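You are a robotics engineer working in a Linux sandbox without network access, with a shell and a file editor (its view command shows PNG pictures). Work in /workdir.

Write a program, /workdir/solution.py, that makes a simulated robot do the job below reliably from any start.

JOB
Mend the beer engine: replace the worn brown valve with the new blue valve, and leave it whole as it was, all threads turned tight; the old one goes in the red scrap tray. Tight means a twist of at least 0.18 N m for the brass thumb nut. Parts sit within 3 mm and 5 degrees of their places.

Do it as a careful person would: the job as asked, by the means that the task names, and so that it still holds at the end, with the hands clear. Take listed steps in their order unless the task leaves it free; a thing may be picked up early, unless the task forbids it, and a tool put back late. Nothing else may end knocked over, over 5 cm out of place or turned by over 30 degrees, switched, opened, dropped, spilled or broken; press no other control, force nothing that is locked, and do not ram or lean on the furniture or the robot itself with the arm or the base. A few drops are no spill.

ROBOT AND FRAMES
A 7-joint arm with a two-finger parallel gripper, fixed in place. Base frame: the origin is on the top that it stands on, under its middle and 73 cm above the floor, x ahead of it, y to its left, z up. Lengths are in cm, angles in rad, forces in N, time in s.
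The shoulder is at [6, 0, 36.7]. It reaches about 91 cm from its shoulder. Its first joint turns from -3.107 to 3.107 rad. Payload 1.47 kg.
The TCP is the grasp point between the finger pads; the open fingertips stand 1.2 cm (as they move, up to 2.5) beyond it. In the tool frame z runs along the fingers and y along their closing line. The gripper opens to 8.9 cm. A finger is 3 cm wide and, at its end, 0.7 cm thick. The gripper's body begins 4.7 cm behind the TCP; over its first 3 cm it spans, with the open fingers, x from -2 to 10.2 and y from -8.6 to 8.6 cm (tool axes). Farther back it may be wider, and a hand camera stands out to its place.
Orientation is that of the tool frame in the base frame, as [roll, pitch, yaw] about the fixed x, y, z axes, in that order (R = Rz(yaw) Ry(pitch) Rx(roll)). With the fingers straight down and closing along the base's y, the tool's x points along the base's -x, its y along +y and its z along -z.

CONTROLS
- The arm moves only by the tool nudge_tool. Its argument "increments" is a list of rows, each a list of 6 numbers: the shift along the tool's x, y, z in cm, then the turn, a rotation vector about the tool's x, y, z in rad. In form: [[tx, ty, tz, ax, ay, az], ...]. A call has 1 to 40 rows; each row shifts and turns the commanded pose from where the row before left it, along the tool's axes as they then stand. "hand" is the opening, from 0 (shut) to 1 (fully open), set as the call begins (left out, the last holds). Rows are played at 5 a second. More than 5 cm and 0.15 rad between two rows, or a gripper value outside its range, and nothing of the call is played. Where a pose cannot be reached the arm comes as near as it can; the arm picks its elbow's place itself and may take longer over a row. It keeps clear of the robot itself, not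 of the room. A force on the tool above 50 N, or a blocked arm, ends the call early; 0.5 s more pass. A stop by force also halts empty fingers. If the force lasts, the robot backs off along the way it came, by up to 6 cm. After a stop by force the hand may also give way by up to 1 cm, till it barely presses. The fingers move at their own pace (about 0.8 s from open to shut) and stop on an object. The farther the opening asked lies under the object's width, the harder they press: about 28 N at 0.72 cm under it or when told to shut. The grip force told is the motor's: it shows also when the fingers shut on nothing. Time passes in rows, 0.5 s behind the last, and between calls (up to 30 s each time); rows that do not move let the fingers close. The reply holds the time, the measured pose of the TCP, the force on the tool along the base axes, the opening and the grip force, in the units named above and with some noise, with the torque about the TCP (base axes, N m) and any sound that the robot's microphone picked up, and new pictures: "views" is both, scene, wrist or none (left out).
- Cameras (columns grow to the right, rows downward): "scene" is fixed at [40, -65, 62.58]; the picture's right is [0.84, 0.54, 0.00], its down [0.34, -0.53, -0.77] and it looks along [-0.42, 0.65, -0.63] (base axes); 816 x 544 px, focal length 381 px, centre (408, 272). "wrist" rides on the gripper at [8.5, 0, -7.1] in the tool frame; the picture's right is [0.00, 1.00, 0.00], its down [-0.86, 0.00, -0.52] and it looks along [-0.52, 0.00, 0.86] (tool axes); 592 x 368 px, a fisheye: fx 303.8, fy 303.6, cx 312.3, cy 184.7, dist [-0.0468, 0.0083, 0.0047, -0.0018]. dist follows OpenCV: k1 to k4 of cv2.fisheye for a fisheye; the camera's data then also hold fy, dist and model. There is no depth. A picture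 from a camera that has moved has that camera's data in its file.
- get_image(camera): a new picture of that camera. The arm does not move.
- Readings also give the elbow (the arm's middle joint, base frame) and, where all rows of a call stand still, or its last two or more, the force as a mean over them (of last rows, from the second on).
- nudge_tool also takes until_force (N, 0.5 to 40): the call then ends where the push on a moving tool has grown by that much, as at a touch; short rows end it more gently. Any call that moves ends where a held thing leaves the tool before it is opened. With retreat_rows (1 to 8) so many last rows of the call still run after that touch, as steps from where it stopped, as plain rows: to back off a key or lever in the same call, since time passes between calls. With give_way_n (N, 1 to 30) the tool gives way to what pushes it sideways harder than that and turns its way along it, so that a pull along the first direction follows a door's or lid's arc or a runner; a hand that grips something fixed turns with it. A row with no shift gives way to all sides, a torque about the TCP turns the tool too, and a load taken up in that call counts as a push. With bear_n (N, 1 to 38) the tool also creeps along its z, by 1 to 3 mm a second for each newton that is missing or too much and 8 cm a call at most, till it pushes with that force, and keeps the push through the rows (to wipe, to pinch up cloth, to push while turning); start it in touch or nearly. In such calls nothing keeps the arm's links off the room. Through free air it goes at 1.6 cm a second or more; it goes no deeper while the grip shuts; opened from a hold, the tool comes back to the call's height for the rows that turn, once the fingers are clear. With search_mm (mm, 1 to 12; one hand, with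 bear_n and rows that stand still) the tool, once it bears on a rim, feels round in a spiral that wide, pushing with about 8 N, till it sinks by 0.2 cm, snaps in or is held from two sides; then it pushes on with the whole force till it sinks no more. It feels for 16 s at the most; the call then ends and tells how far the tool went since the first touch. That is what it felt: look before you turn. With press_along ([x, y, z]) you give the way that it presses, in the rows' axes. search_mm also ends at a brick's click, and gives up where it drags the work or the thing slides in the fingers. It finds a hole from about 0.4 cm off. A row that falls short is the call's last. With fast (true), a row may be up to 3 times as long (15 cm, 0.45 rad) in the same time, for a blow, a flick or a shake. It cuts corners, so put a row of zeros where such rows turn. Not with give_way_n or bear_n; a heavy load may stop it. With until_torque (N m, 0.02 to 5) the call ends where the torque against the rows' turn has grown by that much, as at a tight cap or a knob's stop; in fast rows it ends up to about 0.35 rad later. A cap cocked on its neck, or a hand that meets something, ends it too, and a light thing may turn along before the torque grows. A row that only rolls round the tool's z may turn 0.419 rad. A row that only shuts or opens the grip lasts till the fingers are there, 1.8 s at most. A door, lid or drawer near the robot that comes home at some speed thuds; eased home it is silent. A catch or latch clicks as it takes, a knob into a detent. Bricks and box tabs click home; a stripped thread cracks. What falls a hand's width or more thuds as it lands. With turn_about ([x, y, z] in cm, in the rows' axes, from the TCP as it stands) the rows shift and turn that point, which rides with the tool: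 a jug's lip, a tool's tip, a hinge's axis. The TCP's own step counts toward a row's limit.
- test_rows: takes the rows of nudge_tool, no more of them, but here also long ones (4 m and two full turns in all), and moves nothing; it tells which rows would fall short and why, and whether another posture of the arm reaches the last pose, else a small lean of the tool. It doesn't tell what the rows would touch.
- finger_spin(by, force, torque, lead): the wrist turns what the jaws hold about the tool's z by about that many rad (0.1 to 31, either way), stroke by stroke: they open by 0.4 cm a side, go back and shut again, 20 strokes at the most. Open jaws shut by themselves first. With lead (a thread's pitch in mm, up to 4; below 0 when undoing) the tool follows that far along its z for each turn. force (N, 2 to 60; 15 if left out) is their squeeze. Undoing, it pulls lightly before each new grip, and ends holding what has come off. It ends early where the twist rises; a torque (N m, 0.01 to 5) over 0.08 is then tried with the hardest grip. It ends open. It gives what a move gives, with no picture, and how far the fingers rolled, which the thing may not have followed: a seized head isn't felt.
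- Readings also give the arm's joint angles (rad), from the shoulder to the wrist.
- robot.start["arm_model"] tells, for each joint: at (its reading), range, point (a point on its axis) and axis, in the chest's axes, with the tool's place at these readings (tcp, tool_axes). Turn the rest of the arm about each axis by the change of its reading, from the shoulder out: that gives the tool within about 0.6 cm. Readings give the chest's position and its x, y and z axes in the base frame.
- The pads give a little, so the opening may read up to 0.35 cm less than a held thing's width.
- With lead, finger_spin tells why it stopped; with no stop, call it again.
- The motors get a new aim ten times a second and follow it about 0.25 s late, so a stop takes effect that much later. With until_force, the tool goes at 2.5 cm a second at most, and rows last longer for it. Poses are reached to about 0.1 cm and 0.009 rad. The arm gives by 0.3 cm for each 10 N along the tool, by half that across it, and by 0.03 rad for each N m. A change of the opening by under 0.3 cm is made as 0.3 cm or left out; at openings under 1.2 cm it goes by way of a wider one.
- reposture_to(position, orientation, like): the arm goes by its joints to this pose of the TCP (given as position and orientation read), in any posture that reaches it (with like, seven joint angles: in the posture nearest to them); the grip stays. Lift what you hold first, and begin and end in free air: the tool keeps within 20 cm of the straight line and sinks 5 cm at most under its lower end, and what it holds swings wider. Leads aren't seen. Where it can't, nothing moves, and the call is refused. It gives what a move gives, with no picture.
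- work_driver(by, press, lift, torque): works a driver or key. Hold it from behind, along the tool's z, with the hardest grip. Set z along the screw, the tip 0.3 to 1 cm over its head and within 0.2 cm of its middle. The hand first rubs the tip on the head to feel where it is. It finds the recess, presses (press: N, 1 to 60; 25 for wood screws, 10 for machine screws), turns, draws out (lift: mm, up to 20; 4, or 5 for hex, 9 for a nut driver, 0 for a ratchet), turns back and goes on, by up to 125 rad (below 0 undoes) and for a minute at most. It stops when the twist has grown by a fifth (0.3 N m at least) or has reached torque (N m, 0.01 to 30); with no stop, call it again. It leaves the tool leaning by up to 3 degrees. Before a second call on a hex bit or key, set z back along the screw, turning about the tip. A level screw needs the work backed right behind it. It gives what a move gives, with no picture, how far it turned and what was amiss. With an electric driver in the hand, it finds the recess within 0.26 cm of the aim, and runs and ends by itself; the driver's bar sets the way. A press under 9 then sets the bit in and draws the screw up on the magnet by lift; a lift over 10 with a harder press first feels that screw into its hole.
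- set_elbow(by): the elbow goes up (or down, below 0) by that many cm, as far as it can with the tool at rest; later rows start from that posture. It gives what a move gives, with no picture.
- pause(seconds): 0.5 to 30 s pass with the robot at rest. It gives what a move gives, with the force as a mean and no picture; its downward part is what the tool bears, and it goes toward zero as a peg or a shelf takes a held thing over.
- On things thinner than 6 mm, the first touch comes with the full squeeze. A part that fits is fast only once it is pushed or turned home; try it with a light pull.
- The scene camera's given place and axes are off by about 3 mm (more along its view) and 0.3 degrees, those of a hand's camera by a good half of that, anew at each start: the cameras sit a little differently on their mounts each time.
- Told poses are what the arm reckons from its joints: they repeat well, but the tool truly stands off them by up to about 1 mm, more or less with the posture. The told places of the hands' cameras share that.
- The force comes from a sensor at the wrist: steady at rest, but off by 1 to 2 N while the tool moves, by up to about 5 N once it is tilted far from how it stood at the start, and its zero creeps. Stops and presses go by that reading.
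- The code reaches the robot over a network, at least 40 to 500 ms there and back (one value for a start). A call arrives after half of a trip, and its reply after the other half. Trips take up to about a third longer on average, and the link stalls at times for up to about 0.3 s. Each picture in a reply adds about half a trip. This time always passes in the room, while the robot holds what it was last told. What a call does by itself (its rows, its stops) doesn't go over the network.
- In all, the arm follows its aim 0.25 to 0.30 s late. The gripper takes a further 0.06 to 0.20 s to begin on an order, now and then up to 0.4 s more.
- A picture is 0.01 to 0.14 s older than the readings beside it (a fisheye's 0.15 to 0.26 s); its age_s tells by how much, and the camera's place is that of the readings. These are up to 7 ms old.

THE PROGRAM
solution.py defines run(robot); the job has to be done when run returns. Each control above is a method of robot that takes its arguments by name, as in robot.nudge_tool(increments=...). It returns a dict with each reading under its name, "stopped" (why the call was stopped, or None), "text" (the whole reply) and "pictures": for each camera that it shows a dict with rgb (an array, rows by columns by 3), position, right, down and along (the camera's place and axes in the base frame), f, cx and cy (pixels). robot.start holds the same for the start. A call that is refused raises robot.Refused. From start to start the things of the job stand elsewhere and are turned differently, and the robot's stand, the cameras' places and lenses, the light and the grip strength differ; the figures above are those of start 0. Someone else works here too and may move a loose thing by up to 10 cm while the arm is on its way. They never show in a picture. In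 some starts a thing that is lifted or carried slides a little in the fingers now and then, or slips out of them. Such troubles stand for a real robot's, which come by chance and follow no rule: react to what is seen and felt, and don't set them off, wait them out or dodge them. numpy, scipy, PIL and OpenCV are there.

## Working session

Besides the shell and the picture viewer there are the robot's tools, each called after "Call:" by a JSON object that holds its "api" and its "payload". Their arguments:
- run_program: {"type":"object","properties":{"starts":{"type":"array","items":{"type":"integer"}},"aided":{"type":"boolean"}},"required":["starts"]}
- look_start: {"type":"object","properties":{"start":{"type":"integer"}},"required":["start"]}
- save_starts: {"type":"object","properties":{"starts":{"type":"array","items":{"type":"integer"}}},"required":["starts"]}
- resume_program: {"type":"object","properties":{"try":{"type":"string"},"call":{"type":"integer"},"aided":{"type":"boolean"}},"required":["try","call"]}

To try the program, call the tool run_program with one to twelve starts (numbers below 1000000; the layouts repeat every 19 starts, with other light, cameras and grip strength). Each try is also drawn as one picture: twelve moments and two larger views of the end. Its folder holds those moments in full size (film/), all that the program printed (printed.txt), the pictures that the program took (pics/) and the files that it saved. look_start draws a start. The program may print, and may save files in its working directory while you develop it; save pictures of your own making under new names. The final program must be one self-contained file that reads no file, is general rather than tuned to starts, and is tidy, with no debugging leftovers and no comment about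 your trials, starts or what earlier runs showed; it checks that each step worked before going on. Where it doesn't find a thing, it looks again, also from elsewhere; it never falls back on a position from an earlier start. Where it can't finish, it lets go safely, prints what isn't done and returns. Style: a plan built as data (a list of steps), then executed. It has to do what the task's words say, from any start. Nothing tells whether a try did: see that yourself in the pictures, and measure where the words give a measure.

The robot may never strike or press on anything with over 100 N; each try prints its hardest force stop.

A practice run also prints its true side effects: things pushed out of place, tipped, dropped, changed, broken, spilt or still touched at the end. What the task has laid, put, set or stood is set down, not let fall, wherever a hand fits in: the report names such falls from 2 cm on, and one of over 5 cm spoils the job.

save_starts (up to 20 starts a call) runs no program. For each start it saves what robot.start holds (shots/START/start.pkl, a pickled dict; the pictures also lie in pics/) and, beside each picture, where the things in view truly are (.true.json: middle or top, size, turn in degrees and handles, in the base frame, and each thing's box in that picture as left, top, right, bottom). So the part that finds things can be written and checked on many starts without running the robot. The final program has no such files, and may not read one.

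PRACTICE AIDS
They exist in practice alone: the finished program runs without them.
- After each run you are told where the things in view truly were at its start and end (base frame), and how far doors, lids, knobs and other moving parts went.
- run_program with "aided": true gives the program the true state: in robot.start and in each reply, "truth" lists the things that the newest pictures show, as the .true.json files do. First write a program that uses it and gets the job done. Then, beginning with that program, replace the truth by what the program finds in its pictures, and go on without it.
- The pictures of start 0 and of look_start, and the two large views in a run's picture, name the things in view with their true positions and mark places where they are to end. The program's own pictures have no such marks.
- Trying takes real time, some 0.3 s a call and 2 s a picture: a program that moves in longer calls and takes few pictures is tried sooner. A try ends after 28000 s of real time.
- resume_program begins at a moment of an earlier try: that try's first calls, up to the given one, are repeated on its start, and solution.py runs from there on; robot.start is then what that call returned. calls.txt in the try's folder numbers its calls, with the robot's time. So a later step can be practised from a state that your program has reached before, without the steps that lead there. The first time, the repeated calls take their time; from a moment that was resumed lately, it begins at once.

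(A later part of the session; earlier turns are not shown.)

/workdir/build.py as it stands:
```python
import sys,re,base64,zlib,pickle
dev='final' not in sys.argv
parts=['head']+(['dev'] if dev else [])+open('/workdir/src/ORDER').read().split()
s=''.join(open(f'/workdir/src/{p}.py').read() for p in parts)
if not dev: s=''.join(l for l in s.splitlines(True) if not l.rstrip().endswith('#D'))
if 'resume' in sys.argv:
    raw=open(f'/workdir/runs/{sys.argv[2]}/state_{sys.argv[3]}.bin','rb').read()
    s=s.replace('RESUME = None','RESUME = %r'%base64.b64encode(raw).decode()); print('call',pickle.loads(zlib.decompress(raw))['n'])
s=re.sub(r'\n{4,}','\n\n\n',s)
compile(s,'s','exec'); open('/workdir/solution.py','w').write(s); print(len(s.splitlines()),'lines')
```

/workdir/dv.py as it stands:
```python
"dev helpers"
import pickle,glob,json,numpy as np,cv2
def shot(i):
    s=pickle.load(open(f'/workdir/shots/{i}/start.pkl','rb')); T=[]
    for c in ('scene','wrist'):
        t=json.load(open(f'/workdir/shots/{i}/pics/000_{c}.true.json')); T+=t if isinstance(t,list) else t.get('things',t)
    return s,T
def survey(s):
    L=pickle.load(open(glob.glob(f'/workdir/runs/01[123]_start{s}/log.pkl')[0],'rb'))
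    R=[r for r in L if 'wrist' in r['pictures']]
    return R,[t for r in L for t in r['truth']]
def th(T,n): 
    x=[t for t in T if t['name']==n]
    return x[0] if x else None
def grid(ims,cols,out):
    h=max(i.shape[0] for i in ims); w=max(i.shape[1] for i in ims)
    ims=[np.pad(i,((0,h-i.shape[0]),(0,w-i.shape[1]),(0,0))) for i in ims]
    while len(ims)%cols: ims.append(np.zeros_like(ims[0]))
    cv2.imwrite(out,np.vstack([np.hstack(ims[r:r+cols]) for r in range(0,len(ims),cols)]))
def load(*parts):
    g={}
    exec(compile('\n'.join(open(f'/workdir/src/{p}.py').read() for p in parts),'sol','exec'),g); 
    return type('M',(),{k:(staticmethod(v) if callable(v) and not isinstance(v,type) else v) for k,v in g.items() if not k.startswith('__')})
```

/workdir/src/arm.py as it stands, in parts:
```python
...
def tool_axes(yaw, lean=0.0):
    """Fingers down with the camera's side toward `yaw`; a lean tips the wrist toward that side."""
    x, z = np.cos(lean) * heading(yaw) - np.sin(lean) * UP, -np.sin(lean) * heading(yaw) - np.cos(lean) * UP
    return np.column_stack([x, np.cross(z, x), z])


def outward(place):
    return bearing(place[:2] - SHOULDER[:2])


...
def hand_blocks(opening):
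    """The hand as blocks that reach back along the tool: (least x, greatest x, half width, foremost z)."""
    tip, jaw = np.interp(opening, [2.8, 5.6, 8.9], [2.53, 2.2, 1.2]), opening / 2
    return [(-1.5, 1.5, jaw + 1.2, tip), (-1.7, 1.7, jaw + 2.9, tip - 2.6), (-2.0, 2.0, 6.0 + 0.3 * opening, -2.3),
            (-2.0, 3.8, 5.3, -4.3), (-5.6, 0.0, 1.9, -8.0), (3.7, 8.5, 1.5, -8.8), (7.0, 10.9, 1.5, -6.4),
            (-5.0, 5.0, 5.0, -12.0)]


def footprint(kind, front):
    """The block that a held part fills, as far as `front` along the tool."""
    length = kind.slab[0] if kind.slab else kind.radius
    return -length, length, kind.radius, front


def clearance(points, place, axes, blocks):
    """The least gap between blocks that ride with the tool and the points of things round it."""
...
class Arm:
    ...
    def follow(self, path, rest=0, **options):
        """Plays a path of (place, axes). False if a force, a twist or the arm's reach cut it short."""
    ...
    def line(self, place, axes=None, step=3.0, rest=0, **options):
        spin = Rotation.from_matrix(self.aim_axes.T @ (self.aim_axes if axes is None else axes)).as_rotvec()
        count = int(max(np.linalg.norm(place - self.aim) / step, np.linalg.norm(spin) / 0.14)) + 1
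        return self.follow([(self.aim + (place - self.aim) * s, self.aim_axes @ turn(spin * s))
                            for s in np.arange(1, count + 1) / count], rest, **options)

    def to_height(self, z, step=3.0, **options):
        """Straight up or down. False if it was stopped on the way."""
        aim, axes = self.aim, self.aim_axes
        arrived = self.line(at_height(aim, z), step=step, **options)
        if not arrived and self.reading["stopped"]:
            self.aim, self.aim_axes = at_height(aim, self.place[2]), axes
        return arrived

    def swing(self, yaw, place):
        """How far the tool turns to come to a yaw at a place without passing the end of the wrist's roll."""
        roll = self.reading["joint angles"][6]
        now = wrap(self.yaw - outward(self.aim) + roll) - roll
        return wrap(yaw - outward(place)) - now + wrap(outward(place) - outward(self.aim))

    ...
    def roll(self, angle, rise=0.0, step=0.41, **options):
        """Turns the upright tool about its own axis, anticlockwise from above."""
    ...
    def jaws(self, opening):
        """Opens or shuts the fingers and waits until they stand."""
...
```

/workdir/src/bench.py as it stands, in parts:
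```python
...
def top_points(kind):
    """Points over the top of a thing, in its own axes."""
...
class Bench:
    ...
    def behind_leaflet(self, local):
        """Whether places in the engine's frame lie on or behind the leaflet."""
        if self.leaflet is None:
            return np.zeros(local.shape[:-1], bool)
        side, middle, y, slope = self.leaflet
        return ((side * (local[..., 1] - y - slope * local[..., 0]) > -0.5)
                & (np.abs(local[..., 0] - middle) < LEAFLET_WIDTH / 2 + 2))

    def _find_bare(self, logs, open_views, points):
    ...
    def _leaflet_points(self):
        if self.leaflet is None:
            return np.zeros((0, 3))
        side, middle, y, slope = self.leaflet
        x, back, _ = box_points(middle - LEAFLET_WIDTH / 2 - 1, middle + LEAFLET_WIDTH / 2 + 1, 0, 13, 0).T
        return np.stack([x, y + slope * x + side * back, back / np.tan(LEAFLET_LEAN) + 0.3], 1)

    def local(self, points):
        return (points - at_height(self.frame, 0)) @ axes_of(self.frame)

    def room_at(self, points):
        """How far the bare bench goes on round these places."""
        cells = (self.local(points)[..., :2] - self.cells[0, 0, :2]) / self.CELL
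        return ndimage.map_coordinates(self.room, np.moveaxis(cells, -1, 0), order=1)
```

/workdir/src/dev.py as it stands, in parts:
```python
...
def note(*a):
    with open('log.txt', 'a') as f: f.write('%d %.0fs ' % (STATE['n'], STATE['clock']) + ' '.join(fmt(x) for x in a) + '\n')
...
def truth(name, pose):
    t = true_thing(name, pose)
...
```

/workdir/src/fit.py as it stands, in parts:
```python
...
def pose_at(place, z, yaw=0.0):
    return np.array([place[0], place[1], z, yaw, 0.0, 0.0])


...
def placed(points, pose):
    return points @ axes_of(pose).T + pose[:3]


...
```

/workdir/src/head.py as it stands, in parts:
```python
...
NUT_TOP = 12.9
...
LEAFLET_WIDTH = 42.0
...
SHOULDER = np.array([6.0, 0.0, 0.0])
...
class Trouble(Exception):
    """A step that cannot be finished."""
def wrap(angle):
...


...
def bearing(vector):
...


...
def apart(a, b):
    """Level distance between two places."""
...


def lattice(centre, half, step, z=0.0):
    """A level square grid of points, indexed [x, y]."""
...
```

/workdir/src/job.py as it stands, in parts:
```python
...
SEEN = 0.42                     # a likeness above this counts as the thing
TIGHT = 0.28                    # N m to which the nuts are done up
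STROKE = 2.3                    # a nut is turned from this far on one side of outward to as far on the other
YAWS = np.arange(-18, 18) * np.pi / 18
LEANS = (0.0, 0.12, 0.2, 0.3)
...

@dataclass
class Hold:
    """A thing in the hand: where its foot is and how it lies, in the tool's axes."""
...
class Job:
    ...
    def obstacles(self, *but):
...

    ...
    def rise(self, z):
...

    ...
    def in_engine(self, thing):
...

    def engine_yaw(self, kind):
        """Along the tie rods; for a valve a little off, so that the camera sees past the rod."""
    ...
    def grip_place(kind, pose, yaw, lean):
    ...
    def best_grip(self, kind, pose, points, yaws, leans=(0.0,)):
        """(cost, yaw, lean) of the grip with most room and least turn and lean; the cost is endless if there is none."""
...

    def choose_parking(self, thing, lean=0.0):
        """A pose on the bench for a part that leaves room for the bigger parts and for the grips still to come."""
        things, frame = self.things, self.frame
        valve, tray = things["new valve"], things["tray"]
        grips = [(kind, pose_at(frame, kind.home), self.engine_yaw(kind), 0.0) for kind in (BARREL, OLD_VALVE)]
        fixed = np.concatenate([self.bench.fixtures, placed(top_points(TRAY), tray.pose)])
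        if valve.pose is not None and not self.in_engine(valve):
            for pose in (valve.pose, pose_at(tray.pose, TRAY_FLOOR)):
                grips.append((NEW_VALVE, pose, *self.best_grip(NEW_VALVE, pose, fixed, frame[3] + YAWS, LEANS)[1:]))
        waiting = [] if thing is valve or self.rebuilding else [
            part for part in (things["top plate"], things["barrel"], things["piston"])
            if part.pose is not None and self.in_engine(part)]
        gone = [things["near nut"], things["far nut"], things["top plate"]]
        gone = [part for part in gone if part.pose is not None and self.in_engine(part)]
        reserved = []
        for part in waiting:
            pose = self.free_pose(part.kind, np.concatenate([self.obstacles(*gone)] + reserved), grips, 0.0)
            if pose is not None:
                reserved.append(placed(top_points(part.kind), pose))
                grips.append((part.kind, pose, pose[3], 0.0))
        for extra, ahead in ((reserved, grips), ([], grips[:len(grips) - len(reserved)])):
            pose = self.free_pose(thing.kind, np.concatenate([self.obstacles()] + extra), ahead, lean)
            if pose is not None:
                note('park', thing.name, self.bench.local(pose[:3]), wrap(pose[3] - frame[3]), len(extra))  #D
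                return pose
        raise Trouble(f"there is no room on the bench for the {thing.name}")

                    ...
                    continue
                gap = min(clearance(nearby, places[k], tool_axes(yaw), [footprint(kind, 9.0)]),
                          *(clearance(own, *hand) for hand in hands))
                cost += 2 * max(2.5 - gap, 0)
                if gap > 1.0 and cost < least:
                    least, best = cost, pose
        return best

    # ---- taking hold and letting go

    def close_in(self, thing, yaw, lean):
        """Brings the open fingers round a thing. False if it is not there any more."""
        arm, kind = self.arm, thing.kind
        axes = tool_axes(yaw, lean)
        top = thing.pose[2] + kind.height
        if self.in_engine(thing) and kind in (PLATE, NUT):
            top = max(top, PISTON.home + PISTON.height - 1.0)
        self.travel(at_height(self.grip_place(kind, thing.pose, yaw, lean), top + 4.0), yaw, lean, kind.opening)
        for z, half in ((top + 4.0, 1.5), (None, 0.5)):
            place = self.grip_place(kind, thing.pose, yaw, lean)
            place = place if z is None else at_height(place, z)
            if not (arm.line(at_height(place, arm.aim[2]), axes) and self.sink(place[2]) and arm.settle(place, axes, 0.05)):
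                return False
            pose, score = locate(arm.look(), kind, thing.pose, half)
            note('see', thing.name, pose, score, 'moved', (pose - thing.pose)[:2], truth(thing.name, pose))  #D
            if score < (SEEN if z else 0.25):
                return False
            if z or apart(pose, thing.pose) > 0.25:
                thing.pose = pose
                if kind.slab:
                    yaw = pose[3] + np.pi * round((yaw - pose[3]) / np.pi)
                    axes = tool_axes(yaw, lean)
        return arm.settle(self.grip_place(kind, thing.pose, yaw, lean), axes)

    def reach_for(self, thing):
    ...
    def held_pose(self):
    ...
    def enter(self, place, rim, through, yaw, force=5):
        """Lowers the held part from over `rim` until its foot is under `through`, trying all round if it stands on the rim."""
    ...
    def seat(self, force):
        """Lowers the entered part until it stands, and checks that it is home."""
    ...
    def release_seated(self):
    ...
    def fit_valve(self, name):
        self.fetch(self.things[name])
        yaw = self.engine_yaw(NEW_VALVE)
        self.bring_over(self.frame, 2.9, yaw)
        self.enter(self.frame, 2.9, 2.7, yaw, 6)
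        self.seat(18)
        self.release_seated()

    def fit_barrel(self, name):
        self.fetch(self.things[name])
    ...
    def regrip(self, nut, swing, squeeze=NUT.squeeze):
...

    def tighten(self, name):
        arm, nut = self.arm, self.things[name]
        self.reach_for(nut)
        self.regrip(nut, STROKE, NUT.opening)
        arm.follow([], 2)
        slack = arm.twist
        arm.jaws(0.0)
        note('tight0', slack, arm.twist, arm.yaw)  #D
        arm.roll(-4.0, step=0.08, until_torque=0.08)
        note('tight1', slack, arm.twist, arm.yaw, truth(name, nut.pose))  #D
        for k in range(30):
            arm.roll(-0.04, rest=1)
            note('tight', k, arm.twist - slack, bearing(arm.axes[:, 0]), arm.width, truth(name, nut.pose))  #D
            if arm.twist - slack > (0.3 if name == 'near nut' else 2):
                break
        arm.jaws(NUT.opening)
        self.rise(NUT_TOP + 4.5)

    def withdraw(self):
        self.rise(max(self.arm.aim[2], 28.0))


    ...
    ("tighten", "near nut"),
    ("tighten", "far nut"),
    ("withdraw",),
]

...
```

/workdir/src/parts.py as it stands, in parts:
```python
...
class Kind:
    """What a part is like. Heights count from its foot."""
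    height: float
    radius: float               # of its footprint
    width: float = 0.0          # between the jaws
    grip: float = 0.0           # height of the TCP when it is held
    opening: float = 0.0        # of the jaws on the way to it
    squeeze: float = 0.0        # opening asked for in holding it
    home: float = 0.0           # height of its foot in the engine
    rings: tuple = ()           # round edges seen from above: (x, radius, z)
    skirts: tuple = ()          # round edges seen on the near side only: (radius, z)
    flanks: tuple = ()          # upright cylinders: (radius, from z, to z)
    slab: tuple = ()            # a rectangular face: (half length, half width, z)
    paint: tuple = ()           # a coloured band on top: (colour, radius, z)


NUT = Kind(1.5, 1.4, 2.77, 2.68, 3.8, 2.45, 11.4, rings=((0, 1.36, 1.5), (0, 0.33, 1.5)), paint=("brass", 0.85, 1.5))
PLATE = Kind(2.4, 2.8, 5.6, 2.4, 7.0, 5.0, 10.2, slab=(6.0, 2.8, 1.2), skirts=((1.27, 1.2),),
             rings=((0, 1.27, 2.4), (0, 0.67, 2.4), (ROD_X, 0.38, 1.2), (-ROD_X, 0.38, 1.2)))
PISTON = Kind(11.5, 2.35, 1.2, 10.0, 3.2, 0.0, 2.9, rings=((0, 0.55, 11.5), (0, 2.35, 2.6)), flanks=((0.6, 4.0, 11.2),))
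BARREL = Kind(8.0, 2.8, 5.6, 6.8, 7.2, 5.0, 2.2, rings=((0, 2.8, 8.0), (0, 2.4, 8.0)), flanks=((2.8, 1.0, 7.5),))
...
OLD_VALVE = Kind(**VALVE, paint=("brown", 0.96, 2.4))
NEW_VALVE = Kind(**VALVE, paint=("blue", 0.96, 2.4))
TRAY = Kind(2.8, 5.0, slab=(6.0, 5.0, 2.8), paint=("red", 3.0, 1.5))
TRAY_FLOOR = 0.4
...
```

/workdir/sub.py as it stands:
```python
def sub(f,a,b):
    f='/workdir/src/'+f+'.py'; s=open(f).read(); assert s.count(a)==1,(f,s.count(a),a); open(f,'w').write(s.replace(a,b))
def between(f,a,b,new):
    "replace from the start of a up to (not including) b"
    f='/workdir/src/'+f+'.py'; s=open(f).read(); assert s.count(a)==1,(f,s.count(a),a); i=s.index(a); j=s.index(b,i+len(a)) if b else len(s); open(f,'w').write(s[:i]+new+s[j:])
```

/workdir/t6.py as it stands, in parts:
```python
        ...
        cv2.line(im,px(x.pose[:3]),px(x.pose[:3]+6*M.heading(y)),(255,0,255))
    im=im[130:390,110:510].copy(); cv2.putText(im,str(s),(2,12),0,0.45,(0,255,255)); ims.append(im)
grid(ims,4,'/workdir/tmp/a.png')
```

```bash
cd /workdir
python3 - <<'E'
from sub import *
between('job','    def choose_parking(self, thing, lean=0.0):','    # ---- taking hold and letting go','''    def hand_at(self, kind, pose, yaw, lean=0.0):
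        return self.grip_place(kind, pose, yaw, lean), tool_axes(yaw, lean), hand_blocks(kind.opening)

    def choose_parking(self, thing, lean=0.0):
        """A pose on the bench for the held part. Those still in the engine get places too, the bulkiest first."""
        parts = [self.things[name] for name in STACK]
        later = [part for part in parts if part.pose is not None and self.in_engine(part) and not self.rebuilding]
        valve, tray = self.things["new valve"], self.things["tray"]
        fixed = np.concatenate([self.bench.fixtures, placed(top_points(TRAY), tray.pose)])
        hands = [self.hand_at(kind, pose_at(self.frame, kind.home), self.engine_yaw(kind)) for kind in (BARREL, OLD_VALVE)]
        if valve.pose is not None and not self.in_engine(valve):
            for pose in (valve.pose, pose_at(tray.pose, TRAY_FLOOR)):
                grip = self.best_grip(NEW_VALVE, pose, fixed, self.frame[3] + YAWS, LEANS)[1:]
                hands.append(self.hand_at(NEW_VALVE, pose, *grip))
        for queue in (sorted(later + [thing], key=lambda part: -part.kind.bulk), [thing]):
            planned = {}
            for part in queue:
                earlier = STACK[:STACK.index(part.name)] if part in later else ()
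                tops = {name: placed(top_points(self.things[name].kind), pose) for name, pose in planned.items()}
                there = [self.obstacles(part, *(self.things[name] for name in earlier))]
                there += [points for name, points in tops.items() if name in earlier]
                after = [self.hand_at(self.things[name].kind, pose, pose[3]) for name, pose in planned.items()
                         if name not in earlier]
                pose = self.free_pose(part.kind, np.concatenate(there), np.concatenate(there + list(tops.values())),
                                      hands + after, lean)
                if pose is None:
                    break
                if part is thing:
                    note('park', thing.name, self.bench.local(pose[:3]), wrap(pose[3] - self.frame[3]), len(planned))  #D
                    return pose
                planned[part.name] = pose
        raise Trouble(f"there is no room on the bench for the {thing.name}")

    def free_pose(self, kind, there, taken, hands, lean):
        """The handiest pose on bare bench with the part off `taken` and out of `hands`, and its grip off `there`."""
        bench, tops = self.bench, top_points(kind)
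        places = placed(lattice([0, 0], 42, 0.7).reshape(-1, 3), self.frame)
        reach = np.linalg.norm(places - SHOULDER, axis=1)
        room = np.minimum(bench.room_at(places), KDTree(taken[:, :2]).query(places[:, :2])[0] - 0.4) - kind.radius
        costs = (0.2 * np.linalg.norm(places - self.frame[:3], axis=1) + 0.7 * np.maximum(28 - reach, 0)
                 + np.maximum(reach - 56, 0) + 1.5 * np.maximum(3.0 - room, 0))
        costs[(room < 0.8) | (reach < 24) | (reach > 66)] = np.inf
        least, best = np.inf, None
        for k in np.argsort(costs):
            if costs[k] + 1.0 >= least:
                break
            for yaw in self.frame[3] + np.array([0, 1, -1, 2, -2, 3, -3, 4, -4]) * np.pi / 6:
                pose = pose_at(places[k], 0, yaw)
                own = placed(tops, pose)
                if costs[k] + 2 * abs(yaw - self.frame[3]) >= least or bench.room_at(own).min() < 0.8:
                    continue
                cost = costs[k] + self.best_grip(kind, pose, there, [yaw])[0]
                if cost >= least or (lean and self.best_grip(kind, pose, there, [yaw], [lean])[0] == np.inf):
                    continue
                gap = min(clearance(taken, places[k], tool_axes(yaw), [footprint(kind, 9.0)]),
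                          *(clearance(own, *hand) for hand in hands))
                cost += 2 * max(2.5 - gap, 0)
                if gap > 1.0 and cost < least:
                    least, best = cost, pose
        return best

''')
sub('job','''YAWS = np''','''STACK = ("near nut", "far nut", "top plate", "piston", "barrel")    # in the order in which they come off
YAWS = np''')
sub('parts','''    paint: tuple = ()           # a coloured band on top: (colour, radius, z)
''','''    paint: tuple = ()           # a coloured band on top: (colour, radius, z)

    @property
    def bulk(self):
        return self.slab[0] if self.slab else self.radius
''')
sub('parts','''@dataclass
class Thing:''','''@dataclass(eq=False)
class Thing:''')
sub('arm','''    length = kind.slab[0] if kind.slab else kind.radius
    return -length, length, kind.radius, front''','''    return -kind.bulk, kind.bulk, kind.radius, front''')
sub('bench','''        """Whether places in the engine's frame lie on or behind the leaflet."""''','''        """Whether places in the engine's frame lie beyond the line of the leaflet's foot."""''')
sub('bench','''        side, middle, y, slope = self.leaflet
        return ((side * (local[..., 1] - y - slope * local[..., 0]) > -0.5)
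                & (np.abs(local[..., 0] - middle) < LEAFLET_WIDTH / 2 + 2))
''','''        side, _, y, slope = self.leaflet
        return side * (local[..., 1] - y - slope * local[..., 0]) > -0.5
''')
sub('bench','middle - LEAFLET_WIDTH / 2 - 1, middle + LEAFLET_WIDTH / 2 + 1, 0, 13, 0','middle - LEAFLET_WIDTH / 2 - 4, middle + LEAFLET_WIDTH / 2 + 4, 0, 13, 0')
E
sed -i "s/im=im\[130:390,110:510\]/im=im[160:360,120:500]/" t6.py && timeout 550 python3 t6.py
```

```text
0 2.5s valve yaw -0.35 lean 0.12 gap 1.9 [ 0.  10.5  0. ] | 1 1.7s valve yaw 0.35 lean 0.00 gap 1.9  | 2 0.8s valve yaw -1.92 lean 0.00 gap 1.4  | 3 0.8s valve yaw 0.00 lean 0.00 gap 0.8  | 4 1.7s valve yaw 0.00 lean 0.00 gap 2.2  | 5 1.2s valve yaw 0.00 lean 0.00 gap 1.9  | 6 1.6s valve yaw -0.52 lean 0.00 gap 1.2  | 7 1.4s valve yaw 0.00 lean 0.00 gap 1.5  | 8 1.5s valve yaw 0.00 lean 0.00 gap 2.2  | 9 2.1s valve yaw 0.00 lean 0.00 gap 2.1  | 10 0.8s valve yaw -1.57 lean 0.00 gap 1.8  | 11 2.0s valve yaw 0.00 lean 0.00 gap 1.9  | 12 1.3s valve yaw -0.35 lean 0.00 gap 1.3  | 13 1.0s valve yaw -1.57 lean 0.00 gap 1.2  | 14 1.5s valve yaw -0.17 lean 0.00 gap 1.7  | 15 2.0s valve yaw -1.57 lean 0.00 gap 0.9  | 16 2.2s valve yaw 0.00 lean 0.00 gap 1.6  | 17 1.0s valve yaw -1.57 lean 0.00 gap 0.7  | 18 1.3s valve yaw -0.52 lean 0.00 gap 1.9  | 
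```

View /workdir/tmp/a.png

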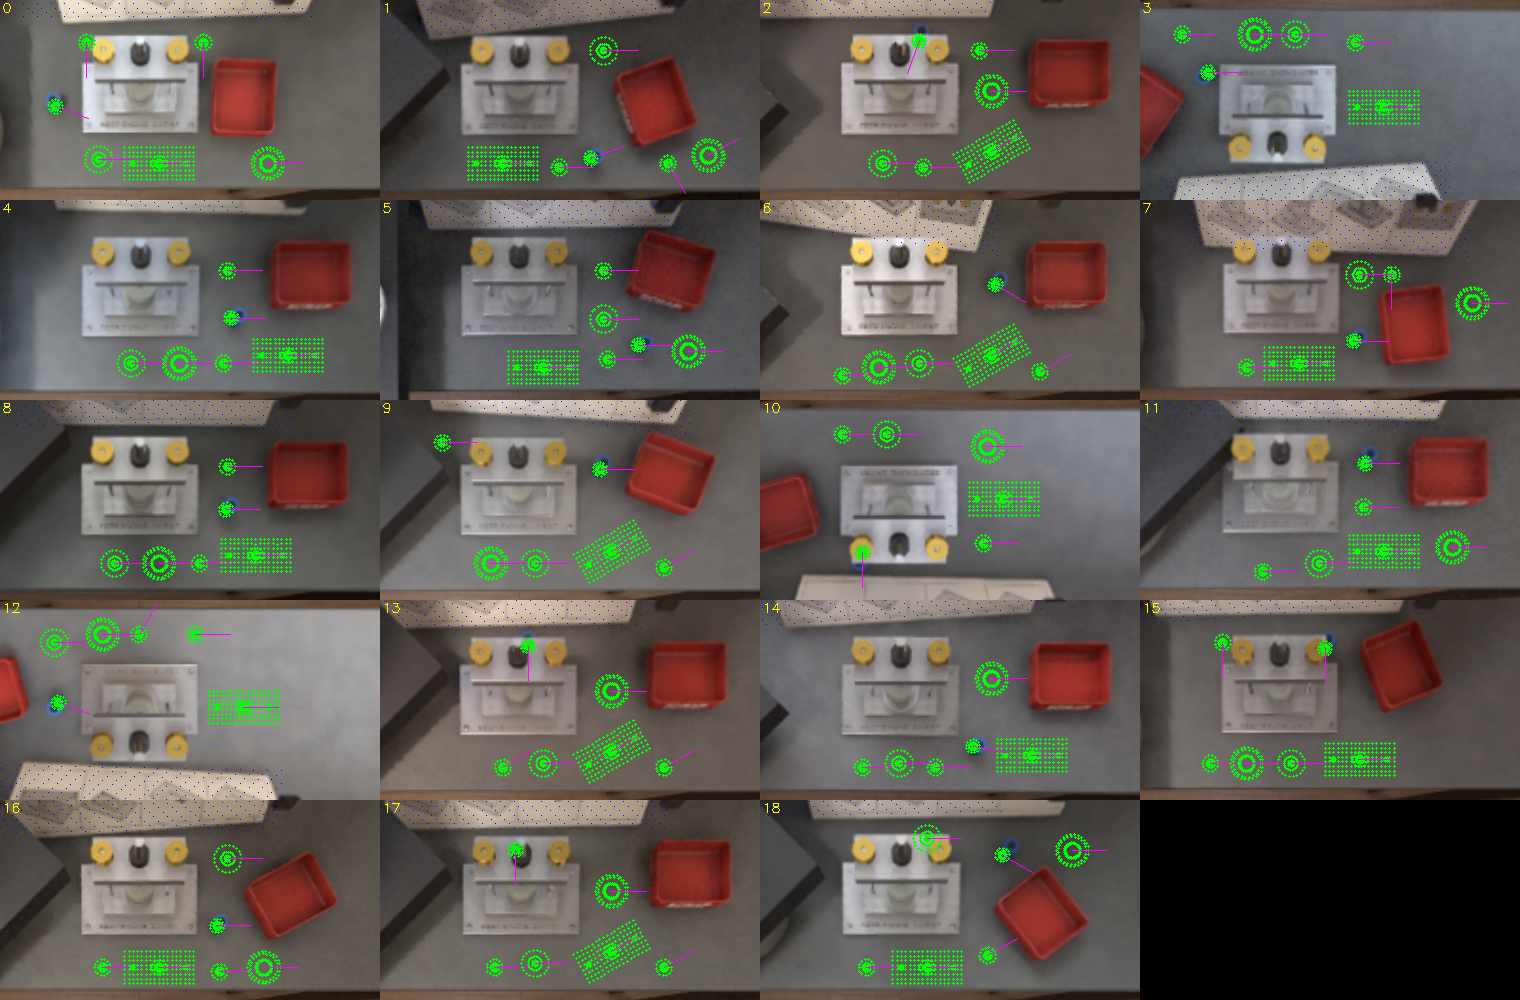

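```bash
cd /workdir && python3 - <<'E'
from sub import *
between('job','    def tighten(self, name):','    def withdraw(self):','''    def twist_felt(self, count):
        """The twist on the resting tool, as the mean of some readings."""
        readings = []
        for _ in range(count):
            self.arm.follow([], 1)
            readings.append(self.arm.twist)
        return float(np.mean(readings))

    def tighten(self, name):
        """Turns a nut on in small steps until it holds against the wanted twist."""
        arm, nut, most = self.arm, self.things[name], 0.0
        self.reach_for(nut)
        for _ in range(4):
            self.regrip(nut, STROKE, NUT.opening)
            slack = self.twist_felt(5)
            arm.jaws(0.0)
            arm.roll(-1.5 * STROKE, step=0.08, until_torque=0.12)
            while arm.swing(outward(arm.aim) - STROKE, arm.aim) < 0 and most < TIGHT:
                arm.roll(-0.04, rest=1)
                note('tight', arm.twist - slack, bearing(arm.axes[:, 0]), arm.width, truth(name, nut.pose))  #D
                if arm.twist - slack > TIGHT - 0.04:
                    most = max(most, self.twist_felt(4) - slack)
                    note('most', most)  #D
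            if most > TIGHT - 0.05:
                break
        arm.jaws(NUT.opening)
        self.rise(NUT_TOP + 4.5)
        if most < 0.2:
            raise Trouble(f"the {name} does not come tight")

''')
sub('job','''    ("tighten", "far nut"),
''','''    ("tighten", "far nut"),
    ("tighten", "near nut"),
''')
sub('job','''            if score < (SEEN if z else 0.25):
                return False
            if z or apart(pose, thing.pose) > 0.25:''','''            if score < (SEEN if z and not self.in_engine(thing) else 0.25):
                return False
            if z or apart(pose, thing.pose) > 0.25:''')
sub('job','''        self.enter(self.frame, 2.9, 2.7, yaw, 6)
        self.seat(18)
        self.release_seated()
''','''        self.enter(self.frame, 2.9, 2.7, yaw, 6)
        self.arm.to_height(self.arm.aim[2] - 2.2, 0.1, until_force=24)
        note('pushed', self.held_pose(), self.arm.force, self.arm.reading['stopped'] is not None, truth(name, self.held_pose()))  #D
        self.release_seated()
''')
E
python3 build.py; cat > rep.py <<'E'
import sys,glob,re
# rep.py RUN pattern
for d in sorted(glob.glob(f'/workdir/runs/{sys.argv[1]}_start*'),key=lambda d:int(d.split('start')[-1])):
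    try: L=open(d+'/log.txt').read().splitlines()
    except FileNotFoundError: continue
    out=[l[:int(sys.argv[3]) if len(sys.argv)>3 else 150] for l in L if re.search(sys.argv[2],l)]
    if out: print('--',d.split('start')[-1]); print('\n'.join(out))
E
```

```text
1374 lines
```

Call:
{"api": "run_program", "payload": {"starts": [0,1,2,3,5,6,7,10,13,15,17,18], "aided": true}}

```text
start 0: the program ran to its end; ended at 539 s after 301 calls; force stops 0; side effects: none; picture: runs/024_start0/film.png
truly, at the start (base frame, cm): blue valve middle [4.4, -20.5, 1.2], turned -26.0 degrees; clear barrel middle [5.7, -35.0, 6.2], turned -90.0 degrees; piston middle [5.7, -35.0, 8.7], turned -90.0 degrees; top plate middle [5.7, -35.0, 11.4], turned -90.0 degrees; brass thumb nut middle [5.7, -30.4, 12.1], turned -90.0 degrees; brass thumb nut middle [5.7, -39.6, 12.1], turned -90.0 degrees; scrap tray top [4.9, -52.2, 0.4], turned -2.0 degrees; red scrap tray middle [4.9, -52.2, 1.4], turned -2.0 degrees
truly, at the end (base frame, cm): blue valve middle [5.9, -12.2, 1.2], turned -27.0 degrees; clear barrel middle [-5.4, -42.1, 4.0], turned -90.0 degrees; piston middle [15.5, -40.0, 5.8], turned -90.0 degrees; top plate middle [-6.2, -30.9, 1.2], turned -90.0 degrees; brass thumb nut middle [-5.6, -49.7, 0.8], turned 82.0 degrees; brass thumb nut middle [15.5, -46.8, 0.8], turned -101.0 degrees; worn brown valve middle [4.8, -52.2, 1.6], turned -106.0 degrees; scrap tray top [4.9, -52.2, 0.4], turned -2.0 degrees; leaflet middle [29.4, -42.2, 13.3], turned -88.0 degrees; red scrap tray middle [4.9, -52.2, 1.4], turned -2.0 degrees
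there is no room to grip the new valve ('fit_valve', 'new valve')

start 1: the program ran to its end; ended at 632 s after 450 calls; force stops 0; side effects: none; picture: runs/024_start1/film.png
truly, at the start (base frame, cm): blue valve middle [36.8, 30.3, 1.2], turned 14.0 degrees; clear barrel middle [20.7, 28.8, 6.2], turned 45.0 degrees; piston middle [20.7, 28.8, 8.7], turned 45.0 degrees; top plate middle [20.7, 28.8, 11.4], turned 45.0 degrees; brass thumb nut middle [17.5, 25.5, 12.1], turned 45.0 degrees; brass thumb nut middle [24.0, 32.0, 12.1], turned 45.0 degrees; scrap tray top [37.4, 43.6, 0.4], turned -25.0 degrees; leaflet middle [8.1, 47.6, 13.3], turned 52.0 degrees
truly, at the end (base frame, cm): clear barrel middle [20.8, 28.8, 6.2], turned 45.0 degrees; piston middle [20.8, 28.8, 8.7], turned 35.0 degrees; top plate middle [26.8, 18.9, 1.2], turned 45.0 degrees; brass thumb nut middle [29.1, 51.1, 0.8], turned 15.0 degrees; brass thumb nut middle [34.0, 25.4, 0.8], turned 110.0 degrees; worn brown valve middle [37.5, 43.7, 1.6], turned 54.0 degrees; scrap tray top [37.4, 43.6, 0.4], turned -25.0 degrees; leaflet middle [8.1, 47.6, 13.3], turned 52.0 degrees; red scrap tray middle [37.4, 43.6, 1.4], turned -25.0 degrees
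there is no room to grip the top plate ('fit_plate', 'top plate')

start 2: the program ran to its end; ended at 1933 s after 1626 calls; force stops 0; side effects: none; picture: runs/024_start2/film.png
truly, at the start (base frame, cm): blue valve middle [38.4, -16.0, 1.2], turned -164.0 degrees; clear barrel middle [28.8, -20.7, 6.2], turned -45.0 degrees; piston middle [28.8, -20.7, 8.7], turned -45.0 degrees; top plate middle [28.8, -20.7, 11.4], turned -45.0 degrees; brass thumb nut middle [25.5, -17.5, 12.1], turned -45.0 degrees; brass thumb nut middle [32.0, -24.0, 12.1], turned -45.0 degrees; scrap tray top [51.1, -38.0, 0.4], turned -45.0 degrees; leaflet middle [41.4, 0.0, 13.3], turned -45.0 degrees; red scrap tray middle [51.1, -38.0, 1.4], turned -45.0 degrees
truly, at the end (base frame, cm): clear barrel middle [28.8, -20.8, 6.2], turned -45.0 degrees; piston middle [28.8, -20.7, 8.7], turned -45.0 degrees; top plate middle [28.8, -20.8, 11.4], turned -45.0 degrees; brass thumb nut middle [25.5, -17.5, 12.1], turned 123.0 degrees; brass thumb nut middle [32.0, -24.0, 12.2], turned 146.0 degrees; worn brown valve middle [50.9, -38.2, 1.6], turned -59.0 degrees; scrap tray top [51.1, -38.0, 0.4], turned -45.0 degrees; leaflet middle [41.4, 0.0, 13.3], turned -45.0 degrees; red scrap tray middle [51.1, -38.0, 1.4], turned -45.0 degrees
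The beer engine is mended.

start 3: the program ran to its end; ended at 477 s after 274 calls; force stops 0; side effects: engine valve worn is still touched; picture: runs/024_start3/film.png
truly, at the start (base frame, cm): blue valve middle [28.9, -22.7, 1.2], turned 151.0 degrees; clear barrel middle [24.3, -35.0, 6.2], turned 90.0 degrees; piston middle [24.3, -35.0, 8.7], turned 90.0 degrees; top plate middle [24.3, -35.0, 11.4], turned 90.0 degrees; brass thumb nut middle [24.3, -39.6, 12.1], turned 90.0 degrees; brass thumb nut middle [24.3, -30.4, 12.1], turned 90.0 degrees; scrap tray top [22.9, -12.0, 0.4], turned 146.0 degrees
truly, at the end (base frame, cm): blue valve middle [28.9, -22.7, 1.2], turned 151.0 degrees; clear barrel middle [33.4, -50.5, 4.0], turned 90.0 degrees; piston middle [35.5, -33.1, 5.8], turned 90.0 degrees; top plate middle [23.6, -53.2, 1.2], turned 90.0 degrees; brass thumb nut middle [36.2, -39.3, 0.8], turned 145.0 degrees; brass thumb nut middle [35.0, -17.6, 0.8], turned 138.0 degrees; worn brown valve middle [24.3, -35.0, 4.9], turned 90.0 degrees; scrap tray top [22.9, -12.0, 0.4], turned 146.0 degrees; leaflet middle [2.4, -39.9, 13.3], turned 94.0 degrees; red scrap tray middle [22.9, -12.0, 1.4], turned 146.0 degrees
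truly, parts that move: orange gas valve turns from 0 (shut) to 90 (open) degrees: 0 at the start, 0 to 0 on the way, 0 at the end
the old valve slipped out of the fingers ('scrap', 'old valve')

start 5: the program ran to its end; ended at 2015 s after 1451 calls; force stops 0; side effects: none; picture: runs/024_start5/film.png
truly, at the start (base frame, cm): blue valve middle [50.7, -2.3, 1.2], turned -97.0 degrees; clear barrel middle [30.0, 5.7, 6.2], turned 0.0 degrees; piston middle [30.0, 5.7, 8.7], turned 0.0 degrees; top plate middle [30.0, 5.7, 11.4], turned 0.0 degrees; brass thumb nut middle [25.4, 5.7, 12.1], turned 0.0 degrees; brass thumb nut middle [34.6, 5.7, 12.1], turned 0.0 degrees; scrap tray top [55.3, 9.7, 0.4], turned -17.0 degrees; leaflet middle [35.2, 27.9, 13.3], turned 1.0 degrees
truly, at the end (base frame, cm): clear barrel middle [30.1, 5.7, 6.2], turned 0.0 degrees; piston middle [30.1, 5.7, 8.7], turned -1.0 degrees; top plate middle [30.1, 5.7, 11.4], turned 0.0 degrees; brass thumb nut middle [25.4, 5.7, 12.1], turned 174.0 degrees; brass thumb nut middle [34.6, 5.7, 12.2], turned -98.0 degrees; worn brown valve middle [55.4, 9.6, 1.6], turned -31.0 degrees; scrap tray top [55.3, 9.7, 0.4], turned -17.0 degrees; leaflet middle [35.2, 27.9, 13.3], turned 1.0 degrees; red scrap tray middle [55.3, 9.7, 1.4], turned -17.0 degrees
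The beer engine is mended.

start 6: the program ran to its end; ended at 1627 s after 1413 calls; force stops 0; side effects: none; picture: runs/024_start6/film.png
truly, at the start (base frame, cm): blue valve middle [42.4, -30.8, 1.2], turned 2.0 degrees; clear barrel middle [28.8, -20.7, 6.2], turned -45.0 degrees; piston middle [28.8, -20.7, 8.7], turned -45.0 degrees; top plate middle [28.8, -20.7, 11.4], turned -45.0 degrees; brass thumb nut middle [25.5, -17.5, 12.1], turned -45.0 degrees; brass thumb nut middle [32.0, -24.0, 12.1], turned -45.0 degrees; scrap tray top [51.1, -38.0, 0.4], turned -45.0 degrees; leaflet middle [39.4, -1.6, 13.3], turned -54.0 degrees; red scrap tray middle [51.1, -38.0, 1.4], turned -45.0 degrees
truly, at the end (base frame, cm): clear barrel middle [28.8, -20.8, 6.2], turned -45.0 degrees; piston middle [28.8, -20.8, 8.7], turned -45.0 degrees; top plate middle [28.9, -20.8, 11.4], turned -46.0 degrees; brass thumb nut middle [25.5, -17.5, 12.1], turned 114.0 degrees; brass thumb nut middle [32.0, -24.0, 12.1], turned 162.0 degrees; worn brown valve middle [51.1, -38.0, 1.6], turned -58.0 degrees; scrap tray top [51.1, -38.0, 0.4], turned -45.0 degrees; leaflet middle [39.4, -1.6, 13.3], turned -54.0 degrees; red scrap tray middle [51.1, -38.0, 1.4], turned -45.0 degrees
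The beer engine is mended.

start 7: the program ran to its end; ended at 2201 s after 1791 calls; force stops 0; side effects: none; picture: runs/024_start7/film.png
truly, at the start (base frame, cm): blue valve middle [48.0, -1.6, 1.2], turned 95.0 degrees; clear barrel middle [35.0, 5.7, 6.2], turned 0.0 degrees; piston middle [35.0, 5.7, 8.7], turned 0.0 degrees; top plate middle [35.0, 5.7, 11.4], turned 0.0 degrees; brass thumb nut middle [30.4, 5.7, 12.1], turned 0.0 degrees; brass thumb nut middle [39.6, 5.7, 12.1], turned 0.0 degrees; scrap tray top [57.2, 0.4, 0.4], turned 96.0 degrees; leaflet middle [43.1, 23.7, 13.3], turned -2.0 degrees
truly, at the end (base frame, cm): clear barrel middle [35.0, 5.7, 6.2], turned -1.0 degrees; piston middle [35.0, 5.7, 8.7], turned -1.0 degrees; top plate middle [35.1, 5.7, 11.4], turned -1.0 degrees; brass thumb nut middle [30.4, 5.7, 12.2], turned 170.0 degrees; brass thumb nut middle [39.6, 5.7, 12.2], turned -164.0 degrees; worn brown valve middle [57.1, 0.3, 1.6], turned -8.0 degrees; scrap tray top [57.2, 0.4, 0.4], turned 96.0 degrees; leaflet middle [43.1, 23.7, 13.3], turned -2.0 degrees; red scrap tray middle [57.2, 0.4, 1.4], turned 96.0 degrees
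The beer engine is mended.

start 10: the program ran to its end; ended at 497 s after 336 calls; force stops 0; side effects: none; picture: runs/024_start10/film.png
truly, at the start (base frame, cm): blue valve middle [30.8, -9.6, 1.2], turned 142.0 degrees; clear barrel middle [41.9, -7.5, 6.2], turned 135.0 degrees; piston middle [41.9, -7.5, 8.7], turned 135.0 degrees; top plate middle [41.9, -7.5, 11.4], turned 135.0 degrees; brass thumb nut middle [45.2, -10.8, 12.1], turned 135.0 degrees; brass thumb nut middle [38.7, -4.3, 12.1], turned 135.0 degrees; scrap tray top [26.6, 5.8, 0.4], turned -28.0 degrees; leaflet middle [28.7, -26.9, 13.3], turned 134.0 degrees; red scrap tray middle [26.6, 5.8, 1.4], turned -28.0 degrees
truly, at the end (base frame, cm): blue valve middle [42.0, -7.6, 3.8], turned 55.0 degrees; clear barrel middle [59.3, -12.0, 4.0], turned 135.0 degrees; piston middle [46.0, 3.3, 5.8], turned 135.0 degrees; top plate middle [54.8, -20.4, 1.2], turned 135.0 degrees; brass thumb nut middle [40.6, 8.9, 0.8], turned -147.0 degrees; brass thumb nut middle [52.5, -2.1, 0.8], turned 176.0 degrees; worn brown valve middle [28.7, 4.7, 1.6], turned 138.0 degrees; scrap tray top [26.6, 5.8, 0.4], turned -28.0 degrees; red scrap tray middle [26.6, 5.8, 1.4], turned -28.0 degrees; leaflet middle [28.7, -26.9, 13.3], turned 134.0 degrees
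truly, parts that move: orange gas valve turns from 0 (shut) to 90 (open) degrees: 0 at the start, 0 to 0 on the way, 0 at the end
the new valve does not sit right ('fit_valve', 'new valve')

start 13: the program ran to its end; ended at 1826 s after 1642 calls; force stops 0; side effects: none; picture: runs/024_start13/film.png
truly, at the start (base frame, cm): blue valve middle [15.3, 36.4, 1.2], turned 161.0 degrees; clear barrel middle [20.7, 28.8, 6.2], turned 45.0 degrees; piston middle [20.7, 28.8, 8.7], turned 45.0 degrees; top plate middle [20.7, 28.8, 11.4], turned 45.0 degrees; brass thumb nut middle [17.5, 25.5, 12.1], turned 45.0 degrees; brass thumb nut middle [24.0, 32.0, 12.1], turned 45.0 degrees; scrap tray top [38.0, 51.1, 0.4], turned 45.0 degrees; red scrap tray middle [38.0, 51.1, 1.4], turned 45.0 degrees
truly, at the end (base frame, cm): clear barrel middle [20.7, 28.9, 6.2], turned 45.0 degrees; piston middle [20.7, 28.9, 8.7], turned 45.0 degrees; top plate middle [20.7, 28.8, 11.4], turned 45.0 degrees; brass thumb nut middle [17.5, 25.5, 12.2], turned -105.0 degrees; brass thumb nut middle [24.0, 32.0, 12.2], turned -120.0 degrees; worn brown valve middle [37.9, 51.2, 1.6], turned 31.0 degrees; scrap tray top [38.0, 51.1, 0.4], turned 45.0 degrees; leaflet middle [3.1, 43.2, 13.3], turned 46.0 degrees; red scrap tray middle [38.0, 51.1, 1.4], turned 45.0 degrees
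The beer engine is mended.

start 15: the program ran to its end; ended at 597 s after 372 calls; force stops 0; side effects: none; picture: runs/024_start15/film.png
truly, at the start (base frame, cm): blue valve middle [14.5, -43.0, 1.2], turned 42.0 degrees; clear barrel middle [5.7, -35.0, 6.2], turned -90.0 degrees; piston middle [5.7, -35.0, 8.7], turned -90.0 degrees; top plate middle [5.7, -35.0, 11.4], turned -90.0 degrees; brass thumb nut middle [5.7, -30.4, 12.1], turned -90.0 degrees; brass thumb nut middle [5.7, -39.6, 12.1], turned -90.0 degrees; scrap tray top [10.2, -55.2, 0.4], turned 22.0 degrees; leaflet middle [30.0, -34.5, 13.3], turned -89.0 degrees; red scrap tray middle [10.2, -55.2, 1.4], turned 22.0 degrees
truly, at the end (base frame, cm): blue valve middle [5.7, -35.0, 3.2], turned 146.0 degrees; clear barrel middle [16.4, -20.1, 2.8], turned 180.0 degrees; piston middle [-5.6, -31.7, 5.8], turned -90.0 degrees; top plate middle [-4.7, -49.1, 1.2], turned -90.0 degrees; brass thumb nut middle [-5.5, -23.8, 0.8], turned -12.0 degrees; brass thumb nut middle [-5.4, -38.6, 0.8], turned -7.0 degrees; worn brown valve middle [10.2, -55.2, 1.6], turned -81.0 degrees; scrap tray top [10.2, -55.2, 0.4], turned 22.0 degrees; leaflet middle [30.0, -34.5, 13.3], turned -89.0 degrees; red scrap tray middle [10.2, -55.2, 1.4], turned 22.0 degrees
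truly, parts that move: orange gas valve turns from 0 (shut) to 90 (open) degrees: 0 at the start, 0 to 0 on the way, 0 at the end
the arm cannot rise ('fit_barrel', 'barrel')

start 17: the program ran to its end; ended at 155 s after 81 calls; force stops 0; side effects: none; picture: runs/024_start17/film.png
truly, at the start (base frame, cm): blue valve middle [14.3, 34.4, 1.2], turned 29.0 degrees; clear barrel middle [20.7, 28.8, 6.2], turned 45.0 degrees; piston middle [20.7, 28.8, 8.7], turned 45.0 degrees; top plate middle [20.7, 28.8, 11.4], turned 45.0 degrees; brass thumb nut middle [17.5, 25.5, 12.1], turned 45.0 degrees; brass thumb nut middle [24.0, 32.0, 12.1], turned 45.0 degrees; scrap tray top [38.0, 51.1, 0.4], turned 45.0 degrees
truly, at the end (base frame, cm): blue valve middle [14.3, 34.4, 1.2], turned 29.0 degrees; clear barrel middle [20.7, 28.8, 6.2], turned 45.0 degrees; piston middle [20.7, 28.8, 8.7], turned 45.0 degrees; top plate middle [20.7, 28.8, 11.4], turned 45.0 degrees; brass thumb nut middle [47.2, 36.5, 0.8], turned 152.0 degrees; brass thumb nut middle [24.0, 32.0, 12.1], turned 45.0 degrees; scrap tray top [38.0, 51.1, 0.4], turned 45.0 degrees; red scrap tray middle [38.0, 51.1, 1.4], turned 45.0 degrees; leaflet middle [4.5, 43.7, 13.3], turned 46.0 degrees
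the near nut slipped out of the fingers ('unscrew', 'near nut')

start 18: the program ran to its end; ended at 2567 s after 1963 calls; force stops 0; side effects: none; picture: runs/024_start18/film.png
truly, at the start (base frame, cm): blue valve middle [39.8, -28.0, 1.2], turned -70.0 degrees; clear barrel middle [21.7, -20.7, 6.2], turned -45.0 degrees; piston middle [21.7, -20.7, 8.7], turned -45.0 degrees; top plate middle [21.7, -20.7, 11.4], turned -45.0 degrees; brass thumb nut middle [18.5, -17.5, 12.1], turned -45.0 degrees; brass thumb nut middle [25.0, -24.0, 12.1], turned -45.0 degrees; scrap tray top [35.6, -39.4, 0.4], turned 83.0 degrees; leaflet middle [42.5, -8.1, 13.3], turned -44.0 degrees; red scrap tray middle [35.6, -39.4, 1.4], turned 83.0 degrees
truly, at the end (base frame, cm): clear barrel middle [21.8, -20.7, 6.2], turned -46.0 degrees; piston middle [21.8, -20.7, 8.7], turned -46.0 degrees; top plate middle [21.7, -20.7, 11.4], turned -46.0 degrees; brass thumb nut middle [18.5, -17.5, 12.2], turned 124.0 degrees; brass thumb nut middle [25.0, -24.0, 12.2], turned 158.0 degrees; worn brown valve middle [35.9, -39.6, 1.6], turned -21.0 degrees; scrap tray top [35.6, -39.4, 0.4], turned 83.0 degrees; leaflet middle [42.5, -8.1, 13.3], turned -44.0 degrees; red scrap tray middle [35.6, -39.4, 1.4], turned 83.0 degrees
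The beer engine is mended.
```

```bash
cd /workdir && python3 rep.py 024 '!!|TROUBLE|pushed' 140; for s in 2 5 6 7 13 18; do echo $s $(awk '/==.*tighten/{printf " | "} / most /{m=$4} /== 1[6-8]/{printf "%s(%s) ", m,$1}' runs/024_start$s/log.txt); done
```

```text
-- 0
299 538s TROUBLE there is no room to grip the new valve
-- 1
324 492s pushed [20.74 28.82 1.98 1.02 -0.003 -0.001] [0.00 0.00 0.20] True T(0.06 -0.02 z2.0 t0 y8.0)
448 632s TROUBLE there is no room to grip the top plate
-- 2
323 513s pushed [28.84 -20.79 2.13 -0.55 0.000 0.002] [-0.60 0.30 1.40] True T(-0.04 -0.01 z2.0 t0 y-41.0)
-- 3
272 476s TROUBLE the old valve slipped out of the fingers
-- 5
346 598s pushed [29.95 5.70 1.80 0.24 -0.003 -0.001] [-0.40 -0.40 0.00] True T(0.15 -0.00 z2.0 t0 y-84.0)
-- 6
330 496s pushed [28.71 -20.73 1.99 -0.54 -0.006 -0.001] [0.50 0.50 1.10] True T(0.09 -0.07 z2.0 t0 y45.0)
-- 7
324 535s pushed [34.99 5.69 2.18 0.24 0.002 -0.006] [1.00 0.30 -8.10] True T(0.01 0.01 z2.3 t1 y109.0)
-- 10
329 494s pushed [41.92 -7.51 2.57 -0.55 0.009 0.001] [0.30 0.30 1.40] True T(0.08 -0.09 z2.6 t1 y55.0)
334 497s TROUBLE the new valve does not sit right
-- 13
315 484s pushed [20.73 28.82 1.97 1.02 -0.006 -0.007] [-0.40 -0.50 1.10] True T(-0.03 -0.02 z2.0 t0 y-95.0)
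-- 15
346 566s pushed [5.73 -35.00 2.02 -1.32 0.003 -0.001] [-0.50 0.40 1.40] True T(-0.03 0.00 z2.0 t0 y146.0)
370 597s !! stopped in row 7: the held thing left the tool; the commanded pose is now the measured one
370 597s TROUBLE the arm cannot rise
-- 17
79 154s !! heard: thud
79 154s !! stopped in row 17: the held thing left the tool; the commanded pose is now the measured one
79 154s TROUBLE the near nut slipped out of the fingers
-- 18
343 597s pushed [21.68 -20.73 1.99 -0.55 0.007 0.003] [-0.20 -0.10 -0.60] True T(0.02 -0.07 z2.0 t0 y-17.0)
2 | | 0.34(1089) | 0.25(1451) 0.30(1625)
5 | | 0.26(1227) | 0.30(1304) 0.29(1450)
6 | | 0.29(725) | 0.25(1068) 0.27(1412)
7 | | 0.26(997) | 0.24(1579) 0.31(1790)
13 | | 0.23(886) | 0.26(1533) 0.28(1641)
18 | | 0.26(945) | 0.27(1602) 0.27(1961)
```

```bash
cd /workdir && cat > t7.py <<'E'
import sys,re,numpy as np,cv2
ims=[]
for s in sys.argv[2:]:
    L=open(f'/workdir/runs/{sys.argv[1]}_start{s}/log.txt').read().splitlines()
    im=np.full((200,1500,3),255,np.uint8); x=0; y0=None
    for v in (0.1,0.2,0.3): cv2.line(im,(0,int(190-v*400)),(1500,int(190-v*400)),(200,200,200))
    prev=None;tot=0
    for l in L:
        w=l.split()
        if '== ' in l and 'tighten' in l: x+=10; cv2.line(im,(int(x),0),(int(x),200),(0,0,0)); prev=None; tot=0
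        if w[2]=='tight':
            t=float(w[3]); yaw=float(re.search(r'y(-?[\d.]+)\)',l).group(1))
            if prev is not None: tot+=((prev-yaw+180)%360-180)
            prev=yaw; x+=1.3
            cv2.circle(im,(int(x),int(190-t*400)),1,(255,0,0),-1); cv2.circle(im,(int(x),int(190-tot*1.5)),1,(0,0,255),-1); cv2.circle(im,(int(x),int(60-(float(w[5])-2.7)*300)),0,(0,160,0),-1)
    cv2.putText(im,s,(2,12),0,0.5,(0,0,0)); ims.append(im)
cv2.imwrite('/workdir/tmp/a.png',np.vstack(ims))
E
python3 t7.py 024 2 5 6 7 13 18
```

```text
(no output)
```

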